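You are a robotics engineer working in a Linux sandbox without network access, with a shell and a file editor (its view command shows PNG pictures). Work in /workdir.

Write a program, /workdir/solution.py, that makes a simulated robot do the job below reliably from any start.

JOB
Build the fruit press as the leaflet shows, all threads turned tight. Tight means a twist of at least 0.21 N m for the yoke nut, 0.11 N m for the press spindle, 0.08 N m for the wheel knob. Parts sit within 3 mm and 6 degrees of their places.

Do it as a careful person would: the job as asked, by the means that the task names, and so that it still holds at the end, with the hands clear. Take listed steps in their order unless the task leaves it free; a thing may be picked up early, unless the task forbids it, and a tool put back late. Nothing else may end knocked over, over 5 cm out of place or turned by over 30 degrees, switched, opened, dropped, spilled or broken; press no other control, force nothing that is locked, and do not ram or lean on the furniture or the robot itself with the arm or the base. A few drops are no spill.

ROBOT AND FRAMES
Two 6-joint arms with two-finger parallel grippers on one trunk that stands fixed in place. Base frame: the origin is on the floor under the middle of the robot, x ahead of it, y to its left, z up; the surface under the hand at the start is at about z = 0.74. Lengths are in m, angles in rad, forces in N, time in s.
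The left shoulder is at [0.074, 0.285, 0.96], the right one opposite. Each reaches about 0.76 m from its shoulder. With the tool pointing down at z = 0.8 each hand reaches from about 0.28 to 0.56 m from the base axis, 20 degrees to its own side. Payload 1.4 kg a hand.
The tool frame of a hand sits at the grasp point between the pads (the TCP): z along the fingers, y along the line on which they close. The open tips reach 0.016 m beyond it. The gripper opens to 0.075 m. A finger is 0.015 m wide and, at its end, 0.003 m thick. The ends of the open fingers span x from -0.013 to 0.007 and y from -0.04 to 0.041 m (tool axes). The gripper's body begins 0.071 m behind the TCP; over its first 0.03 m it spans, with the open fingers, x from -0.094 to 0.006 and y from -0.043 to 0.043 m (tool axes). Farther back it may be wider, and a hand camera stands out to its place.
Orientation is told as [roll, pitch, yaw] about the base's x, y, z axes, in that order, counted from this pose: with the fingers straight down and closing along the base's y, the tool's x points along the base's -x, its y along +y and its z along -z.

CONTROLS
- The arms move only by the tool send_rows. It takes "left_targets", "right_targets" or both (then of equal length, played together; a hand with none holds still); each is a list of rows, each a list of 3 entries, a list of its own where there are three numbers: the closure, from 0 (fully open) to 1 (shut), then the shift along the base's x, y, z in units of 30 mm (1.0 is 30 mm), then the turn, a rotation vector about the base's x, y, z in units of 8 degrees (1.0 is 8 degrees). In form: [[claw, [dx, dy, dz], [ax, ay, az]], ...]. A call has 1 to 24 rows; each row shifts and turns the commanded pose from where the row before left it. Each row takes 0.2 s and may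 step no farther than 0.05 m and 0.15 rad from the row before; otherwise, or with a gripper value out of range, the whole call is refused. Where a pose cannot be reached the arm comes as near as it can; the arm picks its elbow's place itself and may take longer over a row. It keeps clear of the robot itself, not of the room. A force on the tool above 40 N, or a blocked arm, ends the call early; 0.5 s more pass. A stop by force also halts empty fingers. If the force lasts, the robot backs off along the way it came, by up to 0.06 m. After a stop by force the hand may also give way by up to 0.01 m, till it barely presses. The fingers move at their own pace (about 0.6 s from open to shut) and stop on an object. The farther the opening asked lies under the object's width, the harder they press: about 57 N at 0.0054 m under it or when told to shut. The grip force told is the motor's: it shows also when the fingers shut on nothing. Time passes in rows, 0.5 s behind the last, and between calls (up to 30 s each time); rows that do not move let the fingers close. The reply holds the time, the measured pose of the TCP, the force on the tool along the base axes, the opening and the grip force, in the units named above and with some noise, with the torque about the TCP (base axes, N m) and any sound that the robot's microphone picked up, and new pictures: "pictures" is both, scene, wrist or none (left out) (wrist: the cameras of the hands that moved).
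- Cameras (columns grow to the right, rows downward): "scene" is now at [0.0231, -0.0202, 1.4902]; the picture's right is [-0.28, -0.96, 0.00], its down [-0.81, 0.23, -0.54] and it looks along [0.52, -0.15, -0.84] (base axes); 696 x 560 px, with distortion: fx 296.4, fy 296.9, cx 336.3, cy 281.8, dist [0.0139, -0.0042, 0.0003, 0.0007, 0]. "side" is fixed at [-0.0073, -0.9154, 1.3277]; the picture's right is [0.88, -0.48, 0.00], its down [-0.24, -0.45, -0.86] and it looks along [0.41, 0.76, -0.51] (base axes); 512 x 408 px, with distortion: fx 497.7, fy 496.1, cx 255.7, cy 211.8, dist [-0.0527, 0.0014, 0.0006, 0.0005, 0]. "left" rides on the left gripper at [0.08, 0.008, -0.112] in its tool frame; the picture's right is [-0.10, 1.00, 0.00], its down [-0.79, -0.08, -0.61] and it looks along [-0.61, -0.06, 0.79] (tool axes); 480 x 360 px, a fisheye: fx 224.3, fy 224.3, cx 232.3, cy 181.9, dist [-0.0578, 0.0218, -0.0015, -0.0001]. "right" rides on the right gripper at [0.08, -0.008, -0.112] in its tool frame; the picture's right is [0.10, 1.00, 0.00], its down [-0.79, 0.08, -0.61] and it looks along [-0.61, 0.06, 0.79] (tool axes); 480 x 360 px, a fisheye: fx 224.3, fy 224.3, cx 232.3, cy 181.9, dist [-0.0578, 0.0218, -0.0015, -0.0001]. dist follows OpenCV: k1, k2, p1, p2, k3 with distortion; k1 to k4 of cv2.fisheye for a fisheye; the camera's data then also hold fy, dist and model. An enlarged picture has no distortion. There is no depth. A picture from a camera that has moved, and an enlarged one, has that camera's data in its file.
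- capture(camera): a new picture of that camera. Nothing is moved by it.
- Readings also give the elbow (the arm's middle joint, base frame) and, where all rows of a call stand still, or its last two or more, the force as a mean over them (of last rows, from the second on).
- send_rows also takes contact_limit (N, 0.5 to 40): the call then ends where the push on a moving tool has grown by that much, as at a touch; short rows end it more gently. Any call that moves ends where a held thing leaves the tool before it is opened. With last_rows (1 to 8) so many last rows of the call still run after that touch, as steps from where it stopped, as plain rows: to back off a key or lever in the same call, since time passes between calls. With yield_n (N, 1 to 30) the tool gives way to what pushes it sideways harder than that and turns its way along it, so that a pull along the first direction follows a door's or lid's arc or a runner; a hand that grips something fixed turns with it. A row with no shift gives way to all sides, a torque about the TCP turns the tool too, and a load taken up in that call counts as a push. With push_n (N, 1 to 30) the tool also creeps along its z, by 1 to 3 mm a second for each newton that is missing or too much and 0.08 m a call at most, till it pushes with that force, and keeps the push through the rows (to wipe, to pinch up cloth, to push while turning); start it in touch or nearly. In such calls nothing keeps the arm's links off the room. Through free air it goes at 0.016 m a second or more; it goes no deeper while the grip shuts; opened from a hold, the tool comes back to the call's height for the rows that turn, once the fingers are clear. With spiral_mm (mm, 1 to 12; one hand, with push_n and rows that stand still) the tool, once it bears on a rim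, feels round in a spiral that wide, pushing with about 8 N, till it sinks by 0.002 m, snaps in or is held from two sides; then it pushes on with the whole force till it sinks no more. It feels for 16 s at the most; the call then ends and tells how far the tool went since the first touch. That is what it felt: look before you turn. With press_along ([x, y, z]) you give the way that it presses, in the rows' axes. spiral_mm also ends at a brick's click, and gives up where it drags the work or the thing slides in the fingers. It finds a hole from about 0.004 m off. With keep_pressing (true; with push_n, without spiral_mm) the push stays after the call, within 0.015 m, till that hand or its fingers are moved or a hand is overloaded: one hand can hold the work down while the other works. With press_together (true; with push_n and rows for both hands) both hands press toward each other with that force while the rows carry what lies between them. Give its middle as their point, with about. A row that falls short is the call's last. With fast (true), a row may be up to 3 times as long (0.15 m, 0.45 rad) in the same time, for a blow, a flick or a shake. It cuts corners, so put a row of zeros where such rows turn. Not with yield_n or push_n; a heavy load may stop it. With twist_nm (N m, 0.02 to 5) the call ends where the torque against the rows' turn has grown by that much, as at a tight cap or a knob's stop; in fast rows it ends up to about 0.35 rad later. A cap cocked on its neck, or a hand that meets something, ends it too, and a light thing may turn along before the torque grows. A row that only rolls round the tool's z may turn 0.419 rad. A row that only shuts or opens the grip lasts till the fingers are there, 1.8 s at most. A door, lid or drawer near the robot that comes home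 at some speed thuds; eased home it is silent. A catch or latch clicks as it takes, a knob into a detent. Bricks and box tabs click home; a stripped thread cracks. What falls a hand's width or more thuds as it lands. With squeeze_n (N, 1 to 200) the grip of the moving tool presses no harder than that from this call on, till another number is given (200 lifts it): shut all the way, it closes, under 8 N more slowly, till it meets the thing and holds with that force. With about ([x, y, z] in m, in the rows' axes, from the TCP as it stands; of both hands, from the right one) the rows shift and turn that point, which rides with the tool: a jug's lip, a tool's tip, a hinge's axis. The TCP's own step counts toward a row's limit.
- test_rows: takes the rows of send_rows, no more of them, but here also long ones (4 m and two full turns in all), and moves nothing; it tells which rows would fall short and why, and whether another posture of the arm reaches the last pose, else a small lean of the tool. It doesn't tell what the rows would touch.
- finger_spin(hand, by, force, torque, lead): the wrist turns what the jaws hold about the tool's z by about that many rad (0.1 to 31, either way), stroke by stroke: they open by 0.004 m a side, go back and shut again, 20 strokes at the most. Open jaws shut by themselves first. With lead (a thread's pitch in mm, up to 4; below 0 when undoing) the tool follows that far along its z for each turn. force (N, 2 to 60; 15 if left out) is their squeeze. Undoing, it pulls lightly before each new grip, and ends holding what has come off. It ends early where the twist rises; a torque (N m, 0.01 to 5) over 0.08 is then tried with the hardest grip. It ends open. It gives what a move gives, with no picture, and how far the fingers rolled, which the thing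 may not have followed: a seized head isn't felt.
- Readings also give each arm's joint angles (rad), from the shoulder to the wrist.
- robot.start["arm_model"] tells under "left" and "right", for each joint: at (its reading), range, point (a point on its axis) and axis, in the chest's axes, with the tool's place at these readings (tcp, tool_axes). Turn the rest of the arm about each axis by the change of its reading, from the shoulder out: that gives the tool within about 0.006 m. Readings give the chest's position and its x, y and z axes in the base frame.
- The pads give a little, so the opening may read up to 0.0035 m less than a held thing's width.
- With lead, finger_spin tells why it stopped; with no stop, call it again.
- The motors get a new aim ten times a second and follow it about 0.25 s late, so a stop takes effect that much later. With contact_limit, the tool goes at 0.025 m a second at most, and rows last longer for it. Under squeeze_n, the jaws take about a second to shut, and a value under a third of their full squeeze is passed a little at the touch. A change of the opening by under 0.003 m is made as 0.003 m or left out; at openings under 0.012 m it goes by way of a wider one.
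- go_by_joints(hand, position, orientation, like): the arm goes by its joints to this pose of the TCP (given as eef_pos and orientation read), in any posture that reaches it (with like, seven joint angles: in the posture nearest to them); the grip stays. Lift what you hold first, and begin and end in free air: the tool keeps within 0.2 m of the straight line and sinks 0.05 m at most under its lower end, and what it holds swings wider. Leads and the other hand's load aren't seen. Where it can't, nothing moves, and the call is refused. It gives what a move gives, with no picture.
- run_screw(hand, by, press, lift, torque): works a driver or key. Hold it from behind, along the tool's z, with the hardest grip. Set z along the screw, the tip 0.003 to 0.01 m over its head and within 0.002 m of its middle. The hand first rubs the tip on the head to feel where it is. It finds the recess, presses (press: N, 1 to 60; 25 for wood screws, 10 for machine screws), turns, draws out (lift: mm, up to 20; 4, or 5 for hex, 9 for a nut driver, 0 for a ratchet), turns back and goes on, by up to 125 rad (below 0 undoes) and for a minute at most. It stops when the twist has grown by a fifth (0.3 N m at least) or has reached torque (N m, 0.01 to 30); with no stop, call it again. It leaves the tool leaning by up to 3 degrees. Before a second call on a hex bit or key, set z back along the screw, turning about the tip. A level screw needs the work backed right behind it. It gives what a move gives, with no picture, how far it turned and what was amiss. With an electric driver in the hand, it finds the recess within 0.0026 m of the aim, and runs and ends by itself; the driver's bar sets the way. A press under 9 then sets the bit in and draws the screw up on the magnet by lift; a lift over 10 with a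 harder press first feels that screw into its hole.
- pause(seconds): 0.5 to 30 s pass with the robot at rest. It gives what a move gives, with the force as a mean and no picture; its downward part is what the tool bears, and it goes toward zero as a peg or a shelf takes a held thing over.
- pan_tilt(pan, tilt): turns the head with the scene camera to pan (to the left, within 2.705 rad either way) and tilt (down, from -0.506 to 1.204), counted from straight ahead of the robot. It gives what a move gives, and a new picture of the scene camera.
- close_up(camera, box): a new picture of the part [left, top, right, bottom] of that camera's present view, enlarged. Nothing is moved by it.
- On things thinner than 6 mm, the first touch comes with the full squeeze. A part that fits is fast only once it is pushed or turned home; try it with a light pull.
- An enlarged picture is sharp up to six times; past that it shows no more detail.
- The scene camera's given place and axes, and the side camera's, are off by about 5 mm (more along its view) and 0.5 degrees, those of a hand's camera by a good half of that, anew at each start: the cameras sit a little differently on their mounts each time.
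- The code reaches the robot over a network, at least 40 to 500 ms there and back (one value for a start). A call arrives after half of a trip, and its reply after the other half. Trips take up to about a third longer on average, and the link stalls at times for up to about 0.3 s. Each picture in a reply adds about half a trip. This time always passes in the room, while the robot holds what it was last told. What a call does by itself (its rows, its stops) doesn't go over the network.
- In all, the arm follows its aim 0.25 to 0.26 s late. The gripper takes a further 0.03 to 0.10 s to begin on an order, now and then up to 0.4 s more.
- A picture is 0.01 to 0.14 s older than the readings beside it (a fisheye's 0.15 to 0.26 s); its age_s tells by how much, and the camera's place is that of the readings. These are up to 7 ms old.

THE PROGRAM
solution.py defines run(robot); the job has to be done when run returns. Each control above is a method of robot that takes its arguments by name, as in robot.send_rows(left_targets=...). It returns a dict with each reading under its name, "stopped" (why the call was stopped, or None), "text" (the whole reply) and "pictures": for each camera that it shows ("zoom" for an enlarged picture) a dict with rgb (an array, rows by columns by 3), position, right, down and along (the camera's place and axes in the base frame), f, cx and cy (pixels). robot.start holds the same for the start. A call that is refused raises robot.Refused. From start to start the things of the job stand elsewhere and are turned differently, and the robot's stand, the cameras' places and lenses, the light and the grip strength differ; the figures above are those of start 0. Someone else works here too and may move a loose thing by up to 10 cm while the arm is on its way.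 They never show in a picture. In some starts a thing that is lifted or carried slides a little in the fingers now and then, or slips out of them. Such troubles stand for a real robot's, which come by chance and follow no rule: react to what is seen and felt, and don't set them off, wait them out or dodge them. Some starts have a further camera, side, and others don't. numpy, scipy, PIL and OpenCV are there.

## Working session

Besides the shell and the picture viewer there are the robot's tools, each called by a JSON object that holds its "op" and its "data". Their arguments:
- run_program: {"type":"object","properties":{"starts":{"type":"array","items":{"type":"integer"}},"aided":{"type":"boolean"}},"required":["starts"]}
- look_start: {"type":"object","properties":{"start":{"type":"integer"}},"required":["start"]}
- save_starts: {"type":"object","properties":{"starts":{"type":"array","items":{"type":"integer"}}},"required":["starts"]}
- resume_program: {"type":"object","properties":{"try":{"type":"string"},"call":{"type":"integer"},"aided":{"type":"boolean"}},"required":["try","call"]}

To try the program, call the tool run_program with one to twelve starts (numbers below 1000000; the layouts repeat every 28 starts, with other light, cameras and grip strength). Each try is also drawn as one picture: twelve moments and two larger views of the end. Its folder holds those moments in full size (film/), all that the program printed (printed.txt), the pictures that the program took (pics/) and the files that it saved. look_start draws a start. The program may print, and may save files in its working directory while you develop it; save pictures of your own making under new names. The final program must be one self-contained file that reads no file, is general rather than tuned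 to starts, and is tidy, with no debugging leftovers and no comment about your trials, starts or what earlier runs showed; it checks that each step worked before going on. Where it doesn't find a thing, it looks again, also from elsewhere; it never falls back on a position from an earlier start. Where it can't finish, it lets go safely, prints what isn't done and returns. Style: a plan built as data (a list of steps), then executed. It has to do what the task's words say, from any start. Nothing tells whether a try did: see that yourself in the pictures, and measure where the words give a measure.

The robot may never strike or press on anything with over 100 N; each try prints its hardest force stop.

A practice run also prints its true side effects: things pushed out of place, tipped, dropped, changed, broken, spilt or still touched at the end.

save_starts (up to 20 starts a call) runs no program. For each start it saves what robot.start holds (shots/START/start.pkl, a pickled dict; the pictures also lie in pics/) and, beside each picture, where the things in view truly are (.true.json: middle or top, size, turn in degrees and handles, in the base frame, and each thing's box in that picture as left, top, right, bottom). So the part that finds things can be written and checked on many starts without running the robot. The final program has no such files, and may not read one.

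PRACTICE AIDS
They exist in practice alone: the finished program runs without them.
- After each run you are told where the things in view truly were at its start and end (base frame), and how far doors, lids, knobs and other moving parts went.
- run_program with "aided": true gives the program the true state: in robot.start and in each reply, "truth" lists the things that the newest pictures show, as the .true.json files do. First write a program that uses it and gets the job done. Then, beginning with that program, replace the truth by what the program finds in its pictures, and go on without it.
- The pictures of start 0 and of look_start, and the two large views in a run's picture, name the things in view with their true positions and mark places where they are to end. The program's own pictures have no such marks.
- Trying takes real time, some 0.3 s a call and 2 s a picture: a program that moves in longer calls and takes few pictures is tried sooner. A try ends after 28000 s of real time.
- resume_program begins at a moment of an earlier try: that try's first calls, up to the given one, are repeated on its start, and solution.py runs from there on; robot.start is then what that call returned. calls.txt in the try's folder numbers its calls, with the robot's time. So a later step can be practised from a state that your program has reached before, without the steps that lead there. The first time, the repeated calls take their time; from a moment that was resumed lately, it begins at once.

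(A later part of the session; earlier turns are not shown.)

```bash
cd /workdir; (sed -n '/^\[55\]/,/^\[66\]/p;/^\[78\]/,/^\[90\]/p' runs/031_start0/log.txt;  sed -n '/^\[74\]/,/^\[87\]/p;/^\[96\]/,/^\[109\]/p' runs/031_start13/log.txt) | grep -v STATE | cut -c1-130 | sed 's/; the commanded pose.*//'; sed -n '/^\[100\]/,/^\[118\]/p' runs/031_start7/log.txt | cut -c1-130 | awk 'NR%3==0'
```

```text
[55]  r rows3 z42 lag (12.7 3.4 2.6) (1.1 -2.5 0.4) F (10 3 -6) M (-0.05 0.32 -0.02) w4.0
[56]  r rows2 z42 lag (14.2 4.0 2.3) (1.3 -3.0 0.4) F (12 2 -5) M (0.03 0.40 0.02) w4.0
[57]  r rows2 z42 lag (14.4 3.9 2.0) (1.4 -3.1 0.4) F (10 2 -6) M (0.05 0.30 -0.01) w4.0
[58]  r rows3 z42 lag (15.0 4.4 2.1) (1.4 -3.0 0.7) F (14 3 -5) M (0.02 0.39 0.09) w4.0
[59]  r rows2 z42 lag (13.3 4.9 2.1) (1.3 -2.9 0.6) F (15 3 -5) M (-0.04 0.27 0.07) w4.0
[60]  r rows2 z42 lag (12.8 5.3 2.0) (1.1 -2.8 0.5) F (17 5 -5) M (-0.12 0.29 0.00) w4.0
[61]  r rows2 z42 lag (9.2 5.0 2.2) (1.2 -2.2 0.3) F (16 5 -4) M (0.02 0.12 0.08) w3.8
[62]  r rows2 z41 lag (5.7 4.5 1.3) (1.0 -1.3 0.7) F (16 5 -5) M (-0.05 0.20 0.10) w3.6
[63]  r rows2 z41 lag (5.5 5.2 1.7) (1.2 -1.4 0.5) F (17 5 -3) M (0.02 0.11 0.10) w3.4
[64]  r rows2 z41 lag (3.9 5.1 1.6) (1.2 -1.1 0.4) F (14 4 -3) M (0.05 0.05 0.08) w3.4
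[65] TEXT stopped in row 2 (right hand): the arm was blocked
[67]  r rows1 z43 lag (0.0 0.0 0.0) (0.0 0.0 0.0) F (1 0 1) M (-0.06 0.23 0.04) w3.2
[68]  r rows1 z43 lag (-1.6 -0.4 0.1) (-0.2 0.4 -0.0) F (0 0 0) M (0.02 -0.03 0.01) w24.3
[69]  r rows5 z61 lag (-5.2 -2.6 -2.8) (-0.9 1.7 -0.1) F (1 1 -2) M (0.01 -0.06 0.00) w24.3
[70]  LOOK r corr (0.8 -2.2 2.0) (-0.4 -0.4 0.2) base:1055/50/44(-3.6 -1.4 0.0) sieve:289/64/63 nut:79/65/63 0.2s
[70] PULL (-75.8 -25.5 0.0)
[71]  r rows1 z77 lag (-5.9 -2.7 -3.0) (-1.0 1.6 0.1) F (0 0 -1) M (-0.02 -0.02 0.05) w24.3
[72]  r rows3 z72 lag (-6.5 -3.7 -7.0) (-0.8 2.3 0.1) F (0 -0 1) M (0.00 0.02 0.00) w24.3
[73]  LOOK r corr (0.5 2.2 -1.2) (0.4 0.3 0.4) base:735/69/59 sieve:198/48/40 hoop:171/73/64 wheel:120/53/25 0.2s
[74]  LOOK r corr (-0.1 0.1 -1.0) (-0.0 -0.1 -0.1) base:1165/74/69(-0.6 0.1 0.0) sieve:377/69/65 nut:67/59/57 hoop:19/78/60 0.2s
[75]  r rows9 z57 lag (-2.9 -0.1 -2.0) (-0.0 0.7 0.1) F (0 -0 0) M (-0.02 0.03 -0.02) w24.3
[76]  r rows13 z58 lag (-0.5 0.1 -0.6) (-0.2 0.2 0.1) F (0 -0 0) M (-0.01 0.05 0.03) w24.3
[77]  r rows4 z42 lag (-1.0 -0.0 0.6) (-0.2 0.2 0.1) F (0 -0 1) M (0.02 0.04 0.03) w24.3
[78]  r rows1 z41 lag (1.5 0.0 -1.0) (-0.3 -0.1 2.4) F (0 -0 4) M (0.18 -0.03 0.46) w3.4
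[78]  r rows1 z41 lag (1.5 0.0 -1.0) (-0.3 -0.1 2.4) F (0 -0 4) M (0.18 -0.03 0.46) w3.4
[79]  r rows3 z44 lag (12.8 4.8 3.3) (1.2 -2.3 0.5) F (9 3 -4) M (-0.05 0.32 -0.04) w3.6
[79]  r rows3 z44 lag (12.8 4.8 3.3) (1.2 -2.3 0.5) F (9 3 -4) M (-0.05 0.32 -0.04) w3.6
[80]  r rows2 z44 lag (13.8 5.0 3.2) (1.3 -2.8 0.5) F (10 3 -5) M (-0.06 0.35 -0.02) w3.6
[80]  r rows2 z44 lag (13.8 5.0 3.2) (1.3 -2.8 0.5) F (10 3 -5) M (-0.06 0.35 -0.02) w3.6
[81]  r rows2 z43 lag (14.1 5.2 2.9) (1.3 -2.8 0.5) F (11 3 -5) M (0.00 0.36 -0.06) w3.6
[81]  r rows2 z43 lag (14.1 5.2 2.9) (1.3 -2.8 0.5) F (11 3 -5) M (0.00 0.36 -0.06) w3.6
[82]  r rows2 z44 lag (14.0 5.6 3.1) (1.5 -2.9 0.5) F (14 4 -6) M (-0.04 0.32 -0.09) w3.6
[82]  r rows2 z44 lag (14.0 5.6 3.1) (1.5 -2.9 0.5) F (14 4 -6) M (-0.04 0.32 -0.09) w3.6
[83]  r rows2 z43 lag (13.6 5.7 2.9) (1.5 -2.6 0.6) F (14 4 -6) M (-0.01 0.28 -0.04) w3.6
[83]  r rows2 z43 lag (13.6 5.7 2.9) (1.5 -2.6 0.6) F (14 4 -6) M (-0.01 0.28 -0.04) w3.6
[84]  r rows3 z43 lag (11.8 5.3 2.2) (1.4 -2.4 0.7) F (15 5 -6) M (0.00 0.24 0.11) w3.6
[84]  r rows3 z43 lag (11.8 5.3 2.2) (1.4 -2.4 0.7) F (15 5 -6) M (0.00 0.24 0.11) w3.6
[85]  r rows2 z42 lag (7.5 4.5 1.7) (1.1 -1.7 0.5) F (14 5 -4) M (0.00 0.15 0.10) w3.4
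[85]  r rows2 z42 lag (7.5 4.5 1.7) (1.1 -1.7 0.5) F (14 5 -4) M (0.00 0.15 0.10) w3.4
[86]  r rows2 z43 lag (7.2 5.1 2.0) (1.3 -1.4 0.4) F (16 6 -4) M (-0.01 0.14 0.15) w3.4
[86]  r rows2 z43 lag (7.2 5.1 2.0) (1.3 -1.4 0.4) F (16 6 -4) M (-0.01 0.14 0.15) w3.4
[87]  r rows2 z42 lag (5.3 5.0 1.8) (1.4 -1.0 0.5) F (15 6 -4) M (-0.02 0.07 0.12) w3.4
[87]  r rows2 z42 lag (5.3 5.0 1.8) (1.4 -1.0 0.5) F (15 6 -4) M (-0.02 0.07 0.12) w3.4
[88]  r rows2 z43 lag (3.2 4.9 2.1) (1.3 -0.8 0.5) F (16 7 -6) M (-0.05 0.11 0.12) w3.4
[88]  r rows2 z43 lag (3.2 4.9 2.1) (1.3 -0.8 0.5) F (16 7 -6) M (-0.05 0.11 0.12) w3.4
[89] TEXT stopped in row 2 (right hand): the arm was blocked
[89] TEXT stopped in row 2 (right hand): the arm was blocked
[91]  r rows1 z44 lag (0.0 0.0 0.0) (0.0 0.0 0.0) F (2 0 -0) M (-0.07 0.31 0.00) w3.4
[91]  r rows1 z44 lag (0.0 0.0 0.0) (0.0 0.0 0.0) F (2 0 -0) M (-0.07 0.31 0.00) w3.4
[92]  r rows1 z44 lag (-3.7 -1.9 0.1) (-0.3 0.8 0.0) F (1 -0 0) M (-0.01 -0.06 -0.02) w24.3
[92]  r rows1 z44 lag (-3.7 -1.9 0.1) (-0.3 0.8 0.0) F (1 -0 0) M (-0.01 -0.06 -0.02) w24.3
[93]  r rows5 z62 lag (-6.2 -3.1 -2.6) (-1.1 2.0 -0.0) F (0 -1 -1) M (0.03 0.00 0.02) w24.3
[93]  r rows5 z62 lag (-6.2 -3.1 -2.6) (-1.1 2.0 -0.0) F (0 -1 -1) M (0.03 0.00 0.02) w24.3
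[94]  LOOK r corr (0.2 -0.1 -0.7) (-0.1 0.1 -0.5) base:1108/71/64(-2.9 -0.6 0.0) sieve:327/70/66 0.2s
[94]  LOOK r corr (0.2 -0.1 -0.7) (-0.1 0.1 -0.5) base:1108/71/64(-2.9 -0.6 0.0) sieve:327/70/66 0.2s
[94] PULL (-38.3 -11.6 0.0)
[94] PULL (-38.3 -11.6 0.0)
[95]  r rows1 z77 lag (-5.9 -3.3 -2.7) (-1.1 2.0 -0.1) F (-0 -1 -2) M (0.02 -0.04 0.01) w24.3
[95]  r rows1 z77 lag (-5.9 -3.3 -2.7) (-1.1 2.0 -0.1) F (-0 -1 -2) M (0.02 -0.04 0.01) w24.3
[96]  r rows3 z72 lag (-7.2 -4.1 -6.9) (-0.9 2.7 0.3) F (1 1 1) M (-0.01 -0.01 0.00) w24.3
[96]  r rows3 z72 lag (-7.2 -4.1 -6.9) (-0.9 2.7 0.3) F (1 1 1) M (-0.01 -0.01 0.00) w24.3
[97]  LOOK r corr (-0.5 -0.1 0.5) (0.2 -0.0 0.3) base:728/71/67 sieve:291/50/42 hoop:126/75/58 wheel:123/65/52 0.2s
[97]  LOOK r corr (-0.5 -0.1 0.5) (0.2 -0.0 0.3) base:728/71/67 sieve:291/50/42 hoop:126/75/58 wheel:123/65/52 0.2s
[98]  LOOK r corr (0.3 0.3 -0.4) (-0.1 -0.1 0.0) base:1084/74/68(0.0 0.5 0.0) sieve:376/71/66 0.2s
[98]  LOOK r corr (0.3 0.3 -0.4) (-0.1 -0.1 0.0) base:1084/74/68(0.0 0.5 0.0) sieve:376/71/66 0.2s
[99]  r rows9 z58 lag (-3.5 -1.0 -1.1) (-0.3 0.6 -0.0) F (0 0 -0) M (0.02 0.04 -0.04) w24.3
[99]  r rows9 z58 lag (-3.5 -1.0 -1.1) (-0.3 0.6 -0.0) F (0 0 -0) M (0.02 0.04 -0.04) w24.3
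[100]  r rows13 z58 lag (-0.7 -0.4 -1.0) (-0.1 0.1 -0.3) F (0 1 2) M (-0.01 0.04 -0.02) w24.3
[100]  r rows13 z58 lag (-0.7 -0.4 -1.0) (-0.1 0.1 -0.3) F (0 1 2) M (-0.01 0.04 -0.02) w24.3
[101]  r rows4 z41 lag (-0.9 -0.2 -0.2) (-0.1 0.1 -0.3) F (-0 0 2) M (-0.03 0.02 0.01) w24.3
[101]  r rows4 z41 lag (-0.9 -0.2 -0.2) (-0.1 0.1 -0.3) F (-0 0 2) M (-0.03 0.02 0.01) w24.3
[102]  r rows1 z41 lag (1.3 0.2 0.1) (-0.3 0.1 3.2) F (1 -1 2) M (0.25 -0.05 0.54) w3.2
[102]  r rows1 z41 lag (1.3 0.2 0.1) (-0.3 0.1 3.2) F (1 -1 2) M (0.25 -0.05 0.54) w3.2
[103]  r rows3 z43 lag (12.4 4.0 2.2) (1.1 -2.2 0.5) F (7 0 -5) M (0.02 0.34 -0.13) w3.4
[103]  r rows3 z43 lag (12.4 4.0 2.2) (1.1 -2.2 0.5) F (7 0 -5) M (0.02 0.34 -0.13) w3.4
[104]  r rows2 z43 lag (14.2 4.9 2.3) (1.3 -2.4 0.5) F (11 3 -6) M (-0.16 0.37 -0.10) w3.4
[104]  r rows2 z43 lag (14.2 4.9 2.3) (1.3 -2.4 0.5) F (11 3 -6) M (-0.16 0.37 -0.10) w3.4
[105]  r rows3 z43 lag (14.1 4.9 1.8) (1.4 -2.6 0.8) F (12 3 -6) M (-0.12 0.37 0.02) w3.4
[105]  r rows3 z43 lag (14.1 4.9 1.8) (1.4 -2.6 0.8) F (12 3 -6) M (-0.12 0.37 0.02) w3.4
[106]  r rows2 z43 lag (14.1 5.1 1.7) (1.5 -2.6 0.8) F (13 4 -7) M (-0.17 0.35 -0.03) w3.4
[106]  r rows2 z43 lag (14.1 5.1 1.7) (1.5 -2.6 0.8) F (13 4 -7) M (-0.17 0.35 -0.03) w3.4
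[107]  r rows2 z43 lag (12.6 5.1 1.8) (1.5 -2.4 0.6) F (14 4 -7) M (-0.02 0.23 0.04) w3.4
[107]  r rows2 z43 lag (12.6 5.1 1.8) (1.5 -2.4 0.6) F (14 4 -7) M (-0.02 0.23 0.04) w3.4
[108]  r rows2 z42 lag (8.6 3.7 0.7) (1.2 -1.7 0.5) F (15 5 -5) M (0.02 0.18 0.06) w3.4
[108]  r rows2 z42 lag (8.6 3.7 0.7) (1.2 -1.7 0.5) F (15 5 -5) M (0.02 0.18 0.06) w3.4
[109]  r rows2 z42 lag (7.0 4.4 0.7) (1.4 -1.5 0.5) F (14 4 -5) M (0.10 0.10 0.06) w3.4
[109]  r rows2 z42 lag (7.0 4.4 0.7) (1.4 -1.5 0.5) F (14 4 -5) M (0.10 0.10 0.06) w3.4
[110]  r rows2 z42 lag (6.1 4.7 1.0) (1.6 -1.2 0.5) F (15 5 -5) M (0.02 0.13 0.13) w3.4
[110]  r rows2 z42 lag (6.1 4.7 1.0) (1.6 -1.2 0.5) F (15 5 -5) M (0.02 0.13 0.13) w3.4
[111]  r rows2 z42 lag (3.3 4.7 1.1) (1.6 -0.8 0.4) F (15 5 -5) M (0.06 0.07 0.06) w3.4
[111]  r rows2 z42 lag (3.3 4.7 1.1) (1.6 -0.8 0.4) F (15 5 -5) M (0.06 0.07 0.06) w3.4
[112]  r rows3 z44 lag (6.9 3.1 1.6) (0.8 -1.8 0.0) F (2 1 0) M (0.04 0.28 0.02) w3.4
[112]  r rows3 z44 lag (6.9 3.1 1.6) (0.8 -1.8 0.0) F (2 1 0) M (0.04 0.28 0.02) w3.4
[113]  r rows1 z44 lag (4.6 1.3 2.2) (0.4 -1.4 0.0) F (1 2 -1) M (-0.01 -0.08 0.01) w24.3
[113]  r rows1 z44 lag (4.6 1.3 2.2) (0.4 -1.4 0.0) F (1 2 -1) M (-0.01 -0.08 0.01) w24.3
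[114]  r rows5 z66 lag (3.1 0.5 3.2) (0.1 -0.8 0.1) F (0 0 -0) M (0.00 -0.05 0.02) w24.3
[114]  r rows5 z66 lag (3.1 0.5 3.2) (0.1 -0.8 0.1) F (0 0 -0) M (0.00 -0.05 0.02) w24.3
[115]  LOOK r corr (-1.2 -1.1 -0.2) (-0.2 0.2 -0.1) base:1221/71/62(5.2 1.3 0.0) sieve:255/58/30 knob:87/28/13 nut:12/4/3 0.2s
[115]  LOOK r corr (-1.2 -1.1 -0.2) (-0.2 0.2 -0.1) base:1221/71/62(5.2 1.3 0.0) sieve:255/58/30 knob:87/28/13 nut:12/4/3 0.2s
[115] STEP lay the sieve in the dish
[115] STEP lay the sieve in the dish
[115] CARRY sieve right tilt 0/0 gaps 10/10 cost 2.1 to press base (0 0 22)
[115] CARRY sieve right tilt 0/0 gaps 10/10 cost 2.1 to press base (0 0 22)
[116]  r rows4 z129 lag (3.3 0.2 3.1) (0.2 -0.9 0.1) F (1 -1 -2) M (0.02 -0.03 -0.03) w24.3
[116]  r rows4 z129 lag (3.3 0.2 3.1) (0.2 -0.9 0.1) F (1 -1 -2) M (0.02 -0.03 -0.03) w24.3
[117]  r rows17 z48 lag (1.0 -0.4 -0.6) (0.4 0.3 0.3) F (-3 -4 -1) M (0.04 0.01 0.00) w34.4
[117]  r rows17 z48 lag (1.0 -0.4 -0.6) (0.4 0.3 0.3) F (-3 -4 -1) M (0.04 0.01 0.00) w34.4
[118]  LOOK r corr (-0.7 -0.5 -0.0) (-0.3 -0.0 -0.1) sieve:1058/67/64 base:346/75/68 knob:86/77/68 nut:79/76/74 0.2s
[118]  LOOK r corr (-0.7 -0.5 -0.0) (-0.3 -0.0 -0.1) sieve:1058/67/64 base:346/75/68 knob:86/77/68 nut:79/76/74 0.2s
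[119]  LOOK r corr (-0.1 -0.1 -0.3) (-0.0 0.0 0.0) sieve:2115/83/79(-0.4 -0.3 0.0) 0.2s
[119]  LOOK r corr (-0.1 -0.1 -0.3) (-0.0 0.0 0.0) sieve:2115/83/79(-0.4 -0.3 0.0) 0.2s
[120]  r rows12 z44 lag (0.9 0.1 -0.1) (0.2 0.2 0.1) F (1 0 1) M (0.01 -0.02 0.00) w34.4
[120]  r rows12 z44 lag (0.9 0.1 -0.1) (0.2 0.2 0.1) F (1 0 1) M (0.01 -0.02 0.00) w34.4
[121]  r rows5 z22 lag (0.5 0.0 1.4) (0.2 0.2 -0.1) F (-0 -0 1) M (0.02 0.04 0.00) w34.4
[121]  r rows5 z22 lag (0.5 0.0 1.4) (0.2 0.2 -0.1) F (-0 -0 1) M (0.02 0.04 0.00) w34.4
[122]  r rows1 z21 lag (-0.5 -0.3 -0.9) (-0.1 0.1 0.0) F (0 -1 1) M (-0.11 0.17 0.00) w14.4
[122]  r rows1 z21 lag (-0.5 -0.3 -0.9) (-0.1 0.1 0.0) F (0 -1 1) M (-0.11 0.17 0.00) w14.4
[123]  r rows4 z60 lag (-5.9 -6.0 -12.5) (-1.8 1.5 0.1) F (-1 -2 -4) M (-0.06 0.05 0.04) w14.4
[123]  r rows4 z60 lag (-5.9 -6.0 -12.5) (-1.8 1.5 0.1) F (-1 -2 -4) M (-0.06 0.05 0.04) w14.4
[125]  r rows39 z71 lag (0.7 -1.8 -7.7) (-0.8 0.4 0.2) F (0 -0 -1) M (0.06 -0.09 -0.05) w14.4
[125]  r rows39 z71 lag (0.7 -1.8 -7.7) (-0.8 0.4 0.2) F (0 -0 -1) M (0.06 -0.09 -0.05) w14.4
[126]  LOOK r corr (1.6 -0.5 1.1) (0.1 -0.5 -0.1) base:745/75/71(0.9 -0.1 0.0) rack:166/82/80 yoke:119/93/87 5:74/44/32 held 1995/
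[126]  LOOK r corr (1.6 -0.5 1.1) (0.1 -0.5 -0.1) base:745/75/71(0.9 -0.1 0.0) rack:166/82/80 yoke:119/93/87 5:74/44/32 held 1995/
[127]  r rows9 z53 lag (0.5 0.5 -0.5) (0.1 0.3 0.2) F (0 -0 -2) M (0.09 -0.06 -0.03) w14.4
[127]  r rows9 z53 lag (0.5 0.5 -0.5) (0.1 0.3 0.2) F (0 -0 -2) M (0.09 -0.06 -0.03) w14.4
[128]  LOOK r corr (-0.1 -0.9 -0.3) (0.1 0.1 0.0) base:955/69/63(-0.1 -0.5 0.0) rack:122/80/76 yoke:85/90/88 5:49/38/23 held 1988/
[128]  LOOK r corr (-0.1 -0.9 -0.3) (0.1 0.1 0.0) base:955/69/63(-0.1 -0.5 0.0) rack:122/80/76 yoke:85/90/88 5:49/38/23 held 1988/
[129]  r rows13 z44 lag (-0.2 0.8 2.3) (-0.1 -0.0 -0.1) F (1 -1 1) M (0.05 -0.11 -0.06) w14.4
[129]  r rows13 z44 lag (-0.2 0.8 2.3) (-0.1 -0.0 -0.1) F (1 -1 1) M (0.05 -0.11 -0.06) w14.4
[130]  r rows2 z44 lag (-0.2 0.8 2.3) (-0.1 -0.0 -0.1) F (1 -1 1) M (0.11 -0.11 0.04) w14.4
[130]  r rows2 z44 lag (-0.2 0.8 2.3) (-0.1 -0.0 -0.1) F (1 -1 1) M (0.11 -0.11 0.04) w14.4
[131]  r rows1 z44 lag (0.1 -0.2 -0.2) (-0.1 0.1 -0.1) F (-2 -2 2) M (0.01 -0.17 -0.03) w14.4
[131]  r rows1 z44 lag (0.1 -0.2 -0.2) (-0.1 0.1 -0.1) F (-2 -2 2) M (0.01 -0.17 -0.03) w14.4
[132]  r rows1 z44 lag (0.5 -1.0 0.1) (-0.1 0.2 -0.1) F (0 -0 0) M (-0.04 0.00 -0.02) w34.4
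[132]  r rows1 z44 lag (0.5 -1.0 0.1) (-0.1 0.2 -0.1) F (0 -0 0) M (-0.04 0.00 -0.02) w34.4
[133]  r rows6 z72 lag (2.1 0.9 0.9) (-0.2 0.3 0.2) F (-0 1 -2) M (0.01 -0.04 -0.03) w34.4
[133]  r rows6 z72 lag (2.1 0.9 0.9) (-0.2 0.3 0.2) F (-0 1 -2) M (0.01 -0.04 -0.03) w34.4
[134]  LOOK r corr (-0.4 0.5 0.1) (-0.0 0.2 0.0) sieve:2117/78/77(-0.8 0.8 -0.4) base:1299/69/62(-0.4 0.2 0.0) rack:151/78/76 5:77
[134]  LOOK r corr (-0.4 0.5 0.1) (-0.0 0.2 0.0) sieve:2117/78/77(-0.8 0.8 -0.4) base:1299/69/62(-0.4 0.2 0.0) rack:151/78/76 5:77
[134] PLACED sieve (0.5 -0.5 -0.4 0.2 0.1 -0.1)
[134] PLACED sieve (0.5 -0.5 -0.4 0.2 0.1 -0.1)
[134] STEP lower the block into the basket
[134] STEP lower the block into the basket
[134] CARRY press block right tilt 0/0 gaps 10/10 cost 1.7 to sieve (0 0 3)
[134] CARRY press block right tilt 0/0 gaps 10/10 cost 1.7 to sieve (0 0 3)
[135]  r rows3 z127 lag (1.3 0.9 0.9) (-0.2 0.4 0.2) F (-0 -1 -1) M (0.02 -0.05 -0.04) w34.4
[135]  r rows3 z127 lag (1.3 0.9 0.9) (-0.2 0.4 0.2) F (-0 -1 -1) M (0.02 -0.05 -0.04) w34.4
[136]  r rows12 z113 lag (0.1 1.1 -1.7) (0.2 0.4 0.1) F (1 0 1) M (0.00 0.00 -0.02) w47.3
[136]  r rows12 z113 lag (0.1 1.1 -1.7) (0.2 0.4 0.1) F (1 0 1) M (0.00 0.00 -0.02) w47.3
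[137]  LOOK r corr (0.3 1.8 2.9) (0.5 -0.1 0.1) rack:282/84/56 block:248/76/66 sieve:222/67/66 base:202/77/72 0.2s
[137]  LOOK r corr (0.3 1.8 2.9) (0.5 -0.1 0.1) rack:282/84/56 block:248/76/66 sieve:222/67/66 base:202/77/72 0.2s
[138]  LOOK r corr (-0.5 -0.0 -1.0) (0.2 0.3 -0.0) block:496/79/72(-0.2 0.3 0.0) yoke:254/81/77 holder:221/81/77 rack:68/61/61 0.1
[138]  LOOK r corr (-0.5 -0.0 -1.0) (0.2 0.3 -0.0) block:496/79/72(-0.2 0.3 0.0) yoke:254/81/77 holder:221/81/77 rack:68/61/61 0.1
[139]  r rows13 z105 lag (-0.3 0.7 -4.9) (0.3 0.7 -0.0) F (1 0 2) M (0.05 0.03 -0.03) w47.3
[139]  r rows13 z105 lag (-0.3 0.7 -4.9) (0.3 0.7 -0.0) F (1 0 2) M (0.05 0.03 -0.03) w47.3
[140]  r rows13 z111 lag (0.2 0.4 1.3) (-0.0 0.1 0.3) F (0 -0 1) M (-0.01 0.02 -0.02) w47.3
[140]  r rows13 z111 lag (0.2 0.4 1.3) (-0.0 0.1 0.3) F (0 -0 1) M (-0.01 0.02 -0.02) w47.3
[141]  r rows6 z88 lag (0.2 0.3 2.2) (-0.1 -0.2 0.1) F (1 -1 1) M (0.05 0.02 -0.02) w47.3
[141]  r rows6 z88 lag (0.2 0.3 2.2) (-0.1 -0.2 0.1) F (1 -1 1) M (0.05 0.02 -0.02) w47.3
[142]  r rows1 z87 lag (0.1 -0.3 -1.1) (-0.1 0.0 -0.3) F (1 -1 1) M (0.05 0.00 0.03) w26.6
[142]  r rows1 z87 lag (0.1 -0.3 -1.1) (-0.1 0.0 -0.3) F (1 -1 1) M (0.05 0.00 0.03) w26.6
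[143]  r rows4 z136 lag (-1.1 0.2 -2.0) (0.0 0.6 -0.3) F (0 -1 -3) M (0.02 -0.04 0.00) w26.6
[143]  r rows4 z136 lag (-1.1 0.2 -2.0) (0.0 0.6 -0.3) F (0 -1 -3) M (0.02 -0.04 0.00) w26.6
[144]  r rows21 z139 lag (-0.8 -2.3 -4.1) (-0.2 0.8 -0.0) F (-1 -0 -0) M (0.01 0.04 -0.03) w26.6
[144]  r rows21 z139 lag (-0.8 -2.3 -4.1) (-0.2 0.8 -0.0) F (-1 -0 -0) M (0.01 0.04 -0.03) w26.6
[145]  LOOK r corr (1.2 -0.1 -1.9) (-0.3 -0.3 0.1) base:1454/77/73(0.2 0.7 0.0) sieve:1599/80/76 knob:87/73/66 nut:78/77/73 held 4
< truncated lines 167-1481 >
....0 -0.0 -0.2) base:391/61/52 sieve:326/55/44 rack:228/88/67 yoke:196/54/47 0.3s
[437]  LOOK r corr (0.4 0.1 -1.1) (-0.1 -0.2 -0.0) base:569/69/63(0.3 0.3 0.0) nut:137/64/55(0.1 0.5 -3.2) sieve:641/70/65 yoke:24
[438]  r rows9 z194 lag (-1.6 0.5 -0.1) (-0.1 0.4 0.1) F (-1 -1 2) M (0.01 0.02 -0.02) w49.7
[439]  r rows5 z175 lag (-1.7 0.3 2.8) (-0.1 0.3 0.4) F (-2 2 4) M (0.13 -0.08 0.06) w49.7
[440]  r rows1 z175 lag (1.9 0.0 -0.4) (0.2 -0.5 -0.2) F (-1 0 3) M (0.07 -0.02 0.01) w26.9
[441]  r rows12 z174 lag (-2.8 -1.2 2.1) (-0.6 0.7 -0.2) F (-3 -0 -0) M (-0.01 0.04 0.05) w26.9
[442]  r rows8 z172 lag (-0.5 0.1 -3.8) (-0.1 -0.1 -0.3) F (-1 -1 1) M (0.00 0.01 -0.01) w49.0
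[443]  r rows12 z173 lag (0.7 0.4 -2.7) (-0.1 -0.1 -0.4) F (0 -0 0) M (0.00 0.00 -0.01) w49.0
[444]  r rows10 z174 lag (-4.6 -2.0 1.3) (-1.0 1.1 0.1) F (-3 -1 0) M (0.04 -0.02 0.06) w26.9
[445]  r rows8 z175 lag (0.6 1.0 -1.1) (-0.2 -0.1 -0.2) F (-0 -0 1) M (0.00 0.02 -0.07) w49.0
[446]  r rows10 z175 lag (-5.0 -2.7 1.6) (-1.1 1.5 0.2) F (-4 -1 -2) M (0.01 -0.03 0.06) w26.9
[447]  r rows8 z171 lag (-1.1 -0.2 -4.6) (-0.2 0.5 0.0) F (1 -0 0) M (0.01 0.02 -0.07) w50.0
[448]  r rows12 z175 lag (-0.4 -0.4 -1.0) (-0.0 -0.3 -0.2) F (-0 0 1) M (-0.01 -0.01 -0.04) w50.0
[449]  r rows10 z175 lag (-5.2 -3.1 1.5) (-1.1 1.3 -0.1) F (-2 -1 -0) M (-0.03 0.05 0.02) w26.9
[450]  r rows8 z174 lag (-0.8 0.5 -2.0) (-0.1 0.3 0.1) F (0 0 1) M (0.00 0.02 0.00) w50.0
[451]  r rows10 z175 lag (-5.4 -2.7 1.5) (-1.0 1.4 0.2) F (-3 -2 -1) M (-0.02 -0.04 0.05) w26.9
[452]  r rows8 z175 lag (-0.2 0.6 -0.7) (-0.2 0.0 -0.3) F (0 0 1) M (-0.01 -0.01 -0.03) w50.0
[453]  r rows10 z175 lag (-2.0 -0.7 1.5) (-0.6 0.7 -0.0) F (-4 -2 -1) M (0.00 -0.05 0.07) w28.3
[454]  r rows8 z171 lag (-1.6 -0.9 -4.7) (-0.4 0.7 0.0) F (0 0 1) M (0.02 0.00 -0.04) w49.3
[455]  r rows12 z174 lag (-0.9 1.3 -1.7) (0.0 0.1 0.3) F (0 1 1) M (-0.01 0.03 -0.01) w49.3
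[456]  r rows10 z174 lag (-5.0 -2.9 1.2) (-0.9 1.8 -0.1) F (-5 -2 -1) M (0.00 -0.02 0.09) w26.9
[457]  r rows8 z175 lag (-0.2 -0.7 -0.8) (-0.2 0.2 -0.1) F (0 -1 1) M (0.03 0.03 -0.05) w49.0
[458]  r rows1 z173 lag (-0.4 -0.4 -2.2) (-0.0 0.0 -0.0) F (1 1 0) M (0.04 0.03 -0.04) w49.0
[459]  r rows1 z173 lag (-0.5 -0.4 -2.2) (-0.1 0.0 -0.0) F (1 -0 0) M (0.02 0.02 -0.04) w49.0
[460]  r rows6 z205 lag (0.8 0.4 3.2) (0.0 -0.1 -0.0) F (-0 -2 -1) M (-0.03 -0.02 0.00) w49.0
[461]  LOOK r corr (1.3 0.6 -0.4) (0.3 -0.1 -0.0) base:469/75/68(-0.3 -0.4 0.0) nut:138/69/64(0.2 -0.1 -0.3) sieve:595/66/55 yoke:
[461] NOTE mishap the first nut does not get tight
[461] NOTE slide second nut left 55 (767 218 748) (-100.0 -0.0 0.0)
[462]  r rows17 z577 lag (-2.2 0.3 9.7) (0.2 -1.9 -0.2) F (-1 -0 2) M (-0.04 0.09 0.02) w49.0
[464]  l rows25 z45 lag (0.5 0.5 -1.9) (-0.3 0.3 -0.0) F (-4 0 1) M (0.04 0.05 0.01) w12.3
[465]  LOOK l corr (0.0 0.7 0.8) (0.1 0.1 0.2) hoop:319/82/81 wheel:143/75/71 nut:79/64/60 0.1s
[466]  LOOK l corr (0.3 -0.5 0.7) (0.3 -0.3 -0.2) nut:157/53/47(0.8 0.5 0.0) hoop:163/90/86 0.1s
[467]  l rows12 z42 lag (0.2 1.3 0.1) (0.2 0.1 0.1) F (-4 -0 1) M (0.04 0.03 0.02) w12.3
[468]  l rows3 z33 lag (0.2 1.3 1.0) (0.1 -0.0 0.1) F (-3 -0 0) M (0.04 0.02 0.00) w12.3
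[469]  l rows2 z31 lag (-0.2 1.2 -1.0) (0.2 0.1 0.2) F (-2 0 4) M (0.02 -0.02 0.01) w12.3
[470]  l rows10 z31 lag (0.0 -3.8 -0.9) (-0.2 -0.2 -0.2) F (4 -1 2) M (0.05 -0.02 0.01) w12.3
[471]  l rows9 z16 lag (-8.3 -3.5 -16.0) (0.0 2.4 -0.0) F (4 0 -1) M (0.01 -0.04 0.03) w12.3
[472]  l rows8 z15 lag (-8.4 -2.6 -16.5) (0.2 2.4 -0.0) F (4 0 1) M (0.01 -0.01 0.00) w12.3
[473]  l rows1 z17 lag (1.3 -3.3 2.1) (-0.0 -0.5 -0.0) F (1 0 -0) M (0.00 0.02 -0.04) w12.3
[474]  l rows1 z17 lag (1.2 -3.4 2.1) (-0.1 -0.4 -0.1) F (0 -0 -1) M (0.02 0.00 -0.03) w12.3
[475]  l rows6 z42 lag (-1.1 -3.2 -3.4) (-0.0 -0.0 -0.1) F (2 -0 -1) M (-0.01 -0.04 -0.05) w12.3
[476]  LOOK l corr (-0.4 0.4 -0.1) (-0.7 0.2 0.3) nut:116/17/7(0.0 0.0 0.0) hoop:339/83/83 wheel:117/69/62 0.1s
[477]  LOOK l corr (-0.1 0.0 0.1) (-0.0 0.0 -0.0) nut:115/19/8(0.0 0.0 0.0) hoop:341/83/80 wheel:117/71/64 0.1s
[478]  LOOK l corr (-0.0 0.2 -0.3) (0.2 0.1 0.1) nut:63/19/10(0.0 0.0 0.0) hoop:261/77/61 wheel:81/78/72 0.1s
[478] NOTE mishap the second nut is not where it was
[478] MISSING second nut []
[479]  l rows6 z126 lag (0.3 -2.8 -0.7) (-0.1 -0.1 -0.1) F (-0 1 -2) M (0.00 -0.06 0.05) w12.3
[480]  l rows15 z556 lag (-2.8 1.0 3.7) (0.0 -0.9 -0.1) F (-1 -1 -0) M (-0.01 -0.04 0.05) w12.3
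[487] FOUND second nut (731 211 748) tilt 0 None
[487] NOTE still missing []
[488]  r rows13 z199 lag (0.4 -0.8 -2.4) (-0.4 0.3 -0.4) F (-1 -0 0) M (0.00 -0.01 -0.04) w49.0
[489]  LOOK r corr (-1.3 -0.6 1.4) (-0.1 0.1 0.1) base:403/66/63 sieve:353/54/49 yoke:169/74/58 wheel:92/49/37 0.3s
[490]  LOOK r corr (0.1 -0.2 -1.4) (-0.1 0.1 -0.0) base:605/77/75(-0.1 -0.0 0.0) nut:121/61/57(-0.0 0.3 -0.4) sieve:711/67/64 yoke
[491]  r rows12 z197 lag (-0.3 1.3 1.0) (0.1 0.0 0.3) F (0 -1 1) M (-0.02 0.00 0.00) w49.0
[492]  r rows7 z173 lag (0.1 0.1 -0.2) (-0.1 0.4 -0.3) F (2 0 2) M (-0.02 0.04 0.02) w49.0
[493]  r rows1 z173 lag (-0.1 -0.6 0.3) (-0.1 -0.2 0.5) F (-1 0 2) M (-0.05 -0.11 0.18) w28.3
[494] TEXT stopped in row 4 (right hand): the torque grew by the amount asked
[496] TEXT stopped in row 4 (right hand): the torque grew by the amount asked
[497] SCREWED first nut True
[498]  r rows1 z175 lag (0.0 0.0 0.0) (0.0 0.0 0.0) F (-1 0 0) M (0.00 -0.03 0.17) w27.3
[499]  r rows1 z175 lag (0.1 -0.1 0.1) (-0.0 -0.0 0.0) F (0 -0 1) M (0.00 -0.02 0.04) w49.3
[500]  r rows6 z201 lag (-0.2 0.1 -0.3) (-0.1 0.8 -0.0) F (0 0 -0) M (0.02 0.01 0.05) w49.3
[501]  LOOK r corr (-0.3 0.5 -0.1) (-0.0 -0.0 0.3) base:591/78/76(0.2 -0.4 0.0) nut:123/58/49(0.6 -0.6 -1.1) sieve:645/69/65 yoke:
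[502]  r rows9 z195 lag (1.3 -1.6 -5.2) (-0.6 1.1 -0.4) F (-0 0 1) M (0.03 0.02 -0.01) w49.3
[503]  LOOK r corr (-0.1 -0.5 0.4) (0.0 -0.0 -0.1) base:329/68/61 sieve:307/58/53 hoop:124/73/62 yoke:107/78/76 0.2s
[504]  LOOK r corr (0.2 -0.0 -0.5) (-0.0 -0.0 -0.0) base:485/73/69(-0.2 0.1 0.0) nut:123/60/57(-0.5 0.3 -0.4) sieve:608/69/66 yoke
[505]  r rows12 z195 lag (0.2 0.2 -0.2) (-0.2 0.1 -0.1) F (0 -0 1) M (0.00 0.06 -0.03) w49.3
[506]  r rows5 z172 lag (-0.8 1.2 0.3) (-0.1 0.2 0.1) F (-0 0 2) M (-0.02 0.02 -0.01) w49.3
[507]  r rows1 z172 lag (1.8 -1.8 -0.7) (-0.0 -0.3 -5.3) F (0 1 3) M (0.00 0.05 -1.11) w30.8
[508] TEXT stopped in row 8 (right hand): the torque grew by the amount asked
[510] TEXT stopped in row 4 (right hand): the torque grew by the amount asked
[511] SCREWED first nut True
[512]  r rows1 z172 lag (0.0 0.0 0.0) (0.0 0.0 0.0) F (-0 -1 1) M (0.00 -0.04 0.11) w27.3
[513]  r rows1 z172 lag (0.1 -0.1 0.0) (0.1 -0.0 0.0) F (-2 -0 -0) M (0.01 0.00 0.03) w49.3
[514]  r rows6 z198 lag (0.3 0.3 -1.8) (-0.2 0.5 -0.2) F (0 0 -1) M (0.02 -0.05 0.06) w49.3
[515]  LOOK r corr (0.9 -1.8 -0.0) (0.2 0.0 -0.2) base:592/76/74(0.2 -0.2 0.0) nut:123/64/56(-0.6 0.2 -0.5) sieve:861/67/65 yoke:4
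[516]  r rows7 z194 lag (0.4 1.9 -4.0) (-0.3 0.7 -0.1) F (0 -1 1) M (0.04 0.03 -0.03) w49.3
[517]  LOOK r corr (-0.2 -0.4 0.3) (0.1 -0.0 -0.3) base:329/63/57 sieve:284/55/47 hoop:144/73/62 wheel:117/57/37 0.3s
[518]  LOOK r corr (0.5 -0.4 -1.3) (-0.2 -0.1 0.1) base:488/75/72(0.0 -0.1 0.0) nut:123/67/60(-0.0 -0.2 0.1) sieve:555/71/67 yoke:
[519]  r rows5 z173 lag (-0.2 0.6 0.8) (-0.1 0.2 0.4) F (2 0 0) M (0.02 0.01 -0.04) w49.3
[520]  r rows1 z173 lag (0.5 -2.4 0.1) (-0.6 -0.7 -0.2) F (1 1 0) M (0.00 0.05 -0.05) w29.0
[522]  r rows25 z173 lag (0.6 3.8 3.3) (0.8 -0.2 -0.0) F (0 0 -1) M (0.01 -0.05 0.01) w29.0
[523]  r rows13 z169 lag (-0.9 0.4 -2.8) (-0.1 0.1 -0.5) F (-0 0 1) M (0.01 0.04 -0.05) w50.0
[524] TEXT stopped in row 8 (right hand): the torque grew by the amount asked
[526] TEXT stopped in row 4 (right hand): the torque grew by the amount asked
[527] SCREWED first nut True
[528]  r rows1 z168 lag (0.0 0.0 0.0) (0.0 0.0 0.0) F (-1 1 0) M (-0.02 -0.06 0.10) w28.0
[529]  r rows1 z169 lag (-0.2 -0.0 0.1) (0.0 0.0 -0.3) F (-0 -0 -0) M (0.00 0.00 0.04) w49.0
[530]  r rows6 z202 lag (-0.9 -0.3 3.5) (0.3 -0.7 -0.4) F (1 -0 -1) M (0.02 -0.01 0.07) w49.0
[531]  LOOK r corr (-0.5 2.8 0.7) (0.6 0.0 0.1) base:516/74/69(0.4 -0.3 0.0) nut:140/56/51(0.2 1.4 2.5) sieve:681/68/64 yoke:442/8
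[531] CARRY second nut left tilt 50/50 gaps 10/10 cost 12.5 to press base (94 0 156)
[532]  r rows1 z205 lag (-0.6 0.1 3.1) (0.5 -0.8 -0.3) F (-0 1 -1) M (-0.01 0.00 0.00) w49.0
[533]  r rows12 z577 lag (-0.7 -1.9 10.1) (-0.1 -2.3 -1.4) F (0 1 1) M (-0.04 0.00 0.00) w49.0
[534]  l rows24 z40 lag (1.3 0.6 -6.0) (-0.0 0.8 0.1) F (4 -1 -0) M (0.00 0.06 0.01) w49.3
[535]  LOOK l corr (-1.4 -0.7 -1.7) (-0.0 0.5 0.0) hoop:390/70/68 wheel:284/55/51 nut:74/63/46 holder:17/61/55 0.1s
[536]  LOOK l corr (0.3 0.3 0.0) (-0.1 -0.2 -0.1) nut:145/58/41(2.1 0.6 0.0) hoop:453/78/76 0.1s
[537]  l rows13 z35 lag (-2.5 -0.9 -6.3) (0.1 0.9 0.3) F (-5 1 1) M (0.02 0.01 0.00) w49.3
[538]  l rows14 z46 lag (3.1 0.5 5.2) (-0.4 -0.8 -0.0) F (1 -1 1) M (0.02 0.02 0.02) w49.3
[539]  l rows8 z22 lag (2.3 -2.0 5.7) (0.2 -0.7 -0.0) F (1 0 1) M (-0.05 0.06 -0.02) w49.3
[539] NOTE mishap the fingers do not get around the second nut
[539] CARRY second nut left tilt 50/50 gaps 10/10 cost 12.1 to press base (94 0 156)
[540]  l rows4 z52 lag (3.8 -2.5 6.1) (0.4 -1.1 -0.3) F (-1 1 -1) M (0.02 -0.04 -0.03) w49.3
[541]  l rows12 z50 lag (-1.2 -2.6 4.5) (0.1 0.2 -0.3) F (-0 0 1) M (0.06 0.07 0.00) w49.3
[542]  LOOK l corr (0.4 -0.6 0.7) (0.1 -0.0 -0.3) hoop:374/76/72 wheel:284/66/64 nut:79/60/52 0.1s
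[543]  LOOK l corr (-0.2 0.3 0.1) (0.0 0.0 0.0) nut:157/54/41(0.8 0.7 0.0) hoop:295/87/84 0.1s
[544]  l rows9 z40 lag (2.0 1.9 -0.6) (0.0 -0.2 0.3) F (0 -0 1) M (0.04 0.02 0.00) w49.3
[545]  l rows5 z16 lag (0.0 -1.9 -1.0) (0.0 -0.2 -0.1) F (4 -0 -0) M (0.01 0.08 0.02) w49.3
[546]  l rows1 z15 lag (-0.2 -1.5 -0.6) (-0.2 0.1 -0.1) F (-4 0 1) M (-0.02 0.00 0.01) w26.9
[547]  l rows5 z63 lag (-0.0 -2.3 -2.1) (-0.2 0.6 -0.2) F (7 -1 -1) M (0.01 0.08 -0.03) w26.9
[548]  l rows17 z197 lag (-0.8 0.4 -5.6) (0.6 1.0 -0.4) F (0 -1 0) M (0.03 0.02 0.02) w26.9
[549]  LOOK l corr (-0.4 -1.3 -1.3) (0.2 0.2 -0.3) base:120/80/47(0.6 0.4 0.0) wheel:255/73/65 yoke:254/84/84 hoop:111/80/69 held 
[550]  l rows12 z192 lag (1.4 1.8 0.3) (0.1 0.2 0.4) F (0 0 1) M (0.02 0.04 0.01) w26.9
[551]  l rows12 z193 lag (1.5 1.8 1.6) (-0.0 -0.2 0.0) F (-0 -1 0) M (0.03 -0.02 0.02) w26.9
[552]  LOOK l corr (0.4 0.6 -0.1) (0.0 0.0 0.1) base:115/71/39(0.5 0.1 0.0) wheel:257/74/67 yoke:251/86/75 hoop:183/79/68 held 108
[553]  l rows11 z186 lag (3.2 -0.8 6.6) (-0.1 -1.2 0.4) F (0 -2 3) M (0.04 0.01 -0.04) w26.9
[554]  l rows15 z186 lag (4.5 -1.2 6.4) (-0.1 -1.6 0.4) F (0 -3 4) M (0.05 0.04 0.00) w26.9
[555]  l rows15 z186 lag (4.2 -1.3 6.4) (-0.1 -1.3 0.4) F (-1 -2 4) M (0.04 0.05 0.01) w26.9
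[556]  l rows14 z189 lag (1.4 0.9 -2.3) (0.4 0.0 0.2) F (-0 -0 -1) M (0.02 -0.04 -0.03) w26.9
[557]  l rows13 z192 lag (1.2 -0.1 0.0) (0.0 -0.1 0.2) F (-1 1 -0) M (0.07 0.00 -0.02) w26.9
[558]  LOOK l corr (0.3 -0.3 0.5) (-0.0 -0.1 -0.1) base:116/69/38(0.1 -0.4 0.0) wheel:269/74/68 yoke:255/91/87 hoop:187/79/70 held
[559]  l rows11 z182 lag (1.4 -1.6 2.1) (-0.4 -0.6 -0.2) F (0 -2 2) M (0.03 0.02 -0.02) w26.9
[560]  l rows2 z181 lag (1.3 -1.5 3.9) (-0.2 -0.9 -0.1) F (-1 -2 4) M (0.06 0.02 0.00) w26.9
[561]  l rows3 z181 lag (1.3 -1.5 9.6) (-0.4 -1.0 -0.1) F (-1 -2 5) M (0.01 0.01 0.00) w26.9
[562]  l rows19 z181 lag (0.2 0.9 3.3) (0.4 0.8 -0.1) F (-4 1 -2) M (0.05 -0.04 0.01) w26.9
[563] TEXT None heard: thud
[563]  l rows11 z181 lag (-1.0 -0.9 -2.0) (-0.4 0.4 -0.5) F (-1 1 1) M (0.05 0.03 -0.03) w49.0
[564]  l rows7 z183 lag (2.9 -1.8 4.3) (-0.2 0.8 0.0) F (-4 1 -1) M (0.00 -0.05 0.03) w0.0
[565]  l rows1 z183 lag (4.4 1.2 -0.1) (0.0 -0.2 -0.2) F (-5 2 -1) M (-0.02 -0.02 0.02) w0.0
[566]  l rows1 z184 lag (4.3 0.7 0.2) (-0.0 -0.3 -0.2) F (1 1 1) M (-0.02 -0.04 0.02) w49.3
[567]  l rows4 z197 lag (3.2 1.8 -6.8) (-0.1 -0.0 -0.0) F (-3 0 -1) M (0.01 -0.01 0.00) w49.3
[568]  LOOK l corr (0.8 -1.0 0.6) (-0.2 -0.4 -0.1) base:365/85/82(-1.4 -0.0 0.0) nut:131/29/27(-0.2 -0.5 0.0) sieve:714/79/78 rack
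[569]  LOOK l corr (-0.0 -0.1 -0.0) (-0.0 0.0 -0.0) base:375/85/82(-0.2 -0.2 0.0) nut:131/30/28(-0.1 -0.2 0.0) sieve:733/80/78 rac
[570]  LOOK l corr (0.3 0.0 0.5) (-0.1 0.0 0.1) base:363/69/63(0.2 0.3 0.0) nut:62/34/29(0.2 0.3 0.0) sieve:589/58/56 rack:114/80/
[570] Traceback (most recent call last):
  File "/workdir/src/j_job.py", line 282, in tighten
    self.screw(thing, place, grasp, start)
    ~~~~~~~~~~^^^^^^^^^^^^^^^^^^^^^^^^^^^^
  File "/workdir/dev/xscrew2.py", line 4, in xs
    if thing.kind is not KNOB: return prod(job,thing,place,grasp,start)
                                      ~~~~^^^^^^^^^^^^^^^^^^^^^^^^^^^^^
  File "/workdir/dev/wrap.py", line 41, in g
    r=f(s,*a,**k)
  File "/workdir/src/j_job.py", line 315, in screw
    raise Blocked(f'the fingers have lost the {thing.name}')
lib.Blocked: the fingers have lost the second nut

During handling of the above exception, another exception occurred:

Traceback (most recent call last):
  File "solution.py", line 8, in run
    for step in plan: job.do(step)
                      ~~~~~~^^^^^^
  File "/workdir/dev/wrap.py", line 41, in g
    r=f(s,*a,**k)
  File "/workdir/src/j_job.py", line 468, in do
    self.advance(thing, step)
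    ~~~~~~~~~~~~^^^^^^^^^^^^^
  File "/workdir/src/j_job.py", line 428, in advance
    self.carry(thing, move)
    ~~~~~~~~~~^^^^^^^^^^^^^
  File "/workdir/dev/wrap.py", line 41, in g
    r=f(s,*a,**k)
  File "/workdir/src/j_job.py", line 347, in carry
    self.put(thing, move)
    ~~~~~~~~^^^^^^^^^^^^^
  File "/workdir/dev/wrap.py", line 41, in g
    r=f(s,*a,**k)
  File "/workdir/src/j_job.py", line 276, in put
    self.tighten(thing, place, grasp, T @ inv(hold))
    ~~~~~~~~~~~~^^^^^^^^^^^^^^^^^^^^^^^^^^^^^^^^^^^^
  File "/workdir/src/j_job.py", line 284, in tighten
    self.let_go(thing, grasp)
    ~~~~~~~~~~~^^^^^^^^^^^^^^
  File "/workdir/src/j_job.py", line 335, in let_go
    self.sight(arm, thing, apply(thing.pose, thing.kind.shape.skin[::5]))
    ~~~~~~~~~~^^^^^^^^^^^^^^^^^^^^^^^^^^^^^^^^^^^^^^^^^^^^^^^^^^^^^^^^^^^
  File "/workdir/src/j_job.py", line 97, in sight
    raise Missing(thing)
lib.Missing: the second nut is not where it was

[571]  l rows17 z554 lag (0.8 1.8 1.1) (0.2 -0.5 0.4) F (-0 -1 -2) M (-0.01 -0.04 0.03) w49.3
[102]  r rows2 z42 lag (10.5 2.1 2.0) (1.2 -2.2 0.0) F (16 0 -2) M (0.07 0.10 0.09) w3.6
[105]  r rows2 z42 lag (4.5 1.9 2.3) (1.2 -0.8 0.1) F (15 0 -4) M (-0.02 0.12 0.13) w3.6
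[108]  r rows2 z42 lag (3.5 1.9 2.4) (1.0 -0.7 -0.2) F (18 1 -1) M (0.05 0.04 0.10) w3.5
[111]  r rows2 z43 lag (2.9 2.1 2.5) (0.6 -0.6 -0.4) F (18 2 -1) M (0.02 0.05 0.12) w3.5
[114]  r rows2 z43 lag (3.7 2.6 3.3) (0.7 -0.6 -0.5) F (17 1 -4) M (0.10 -0.01 0.08) w3.5
[117]  r rows4 z45 lag (3.7 2.7 1.3) (0.4 -1.1 -0.1) F (2 1 -0) M (0.08 0.13 -0.01) w3.4
```

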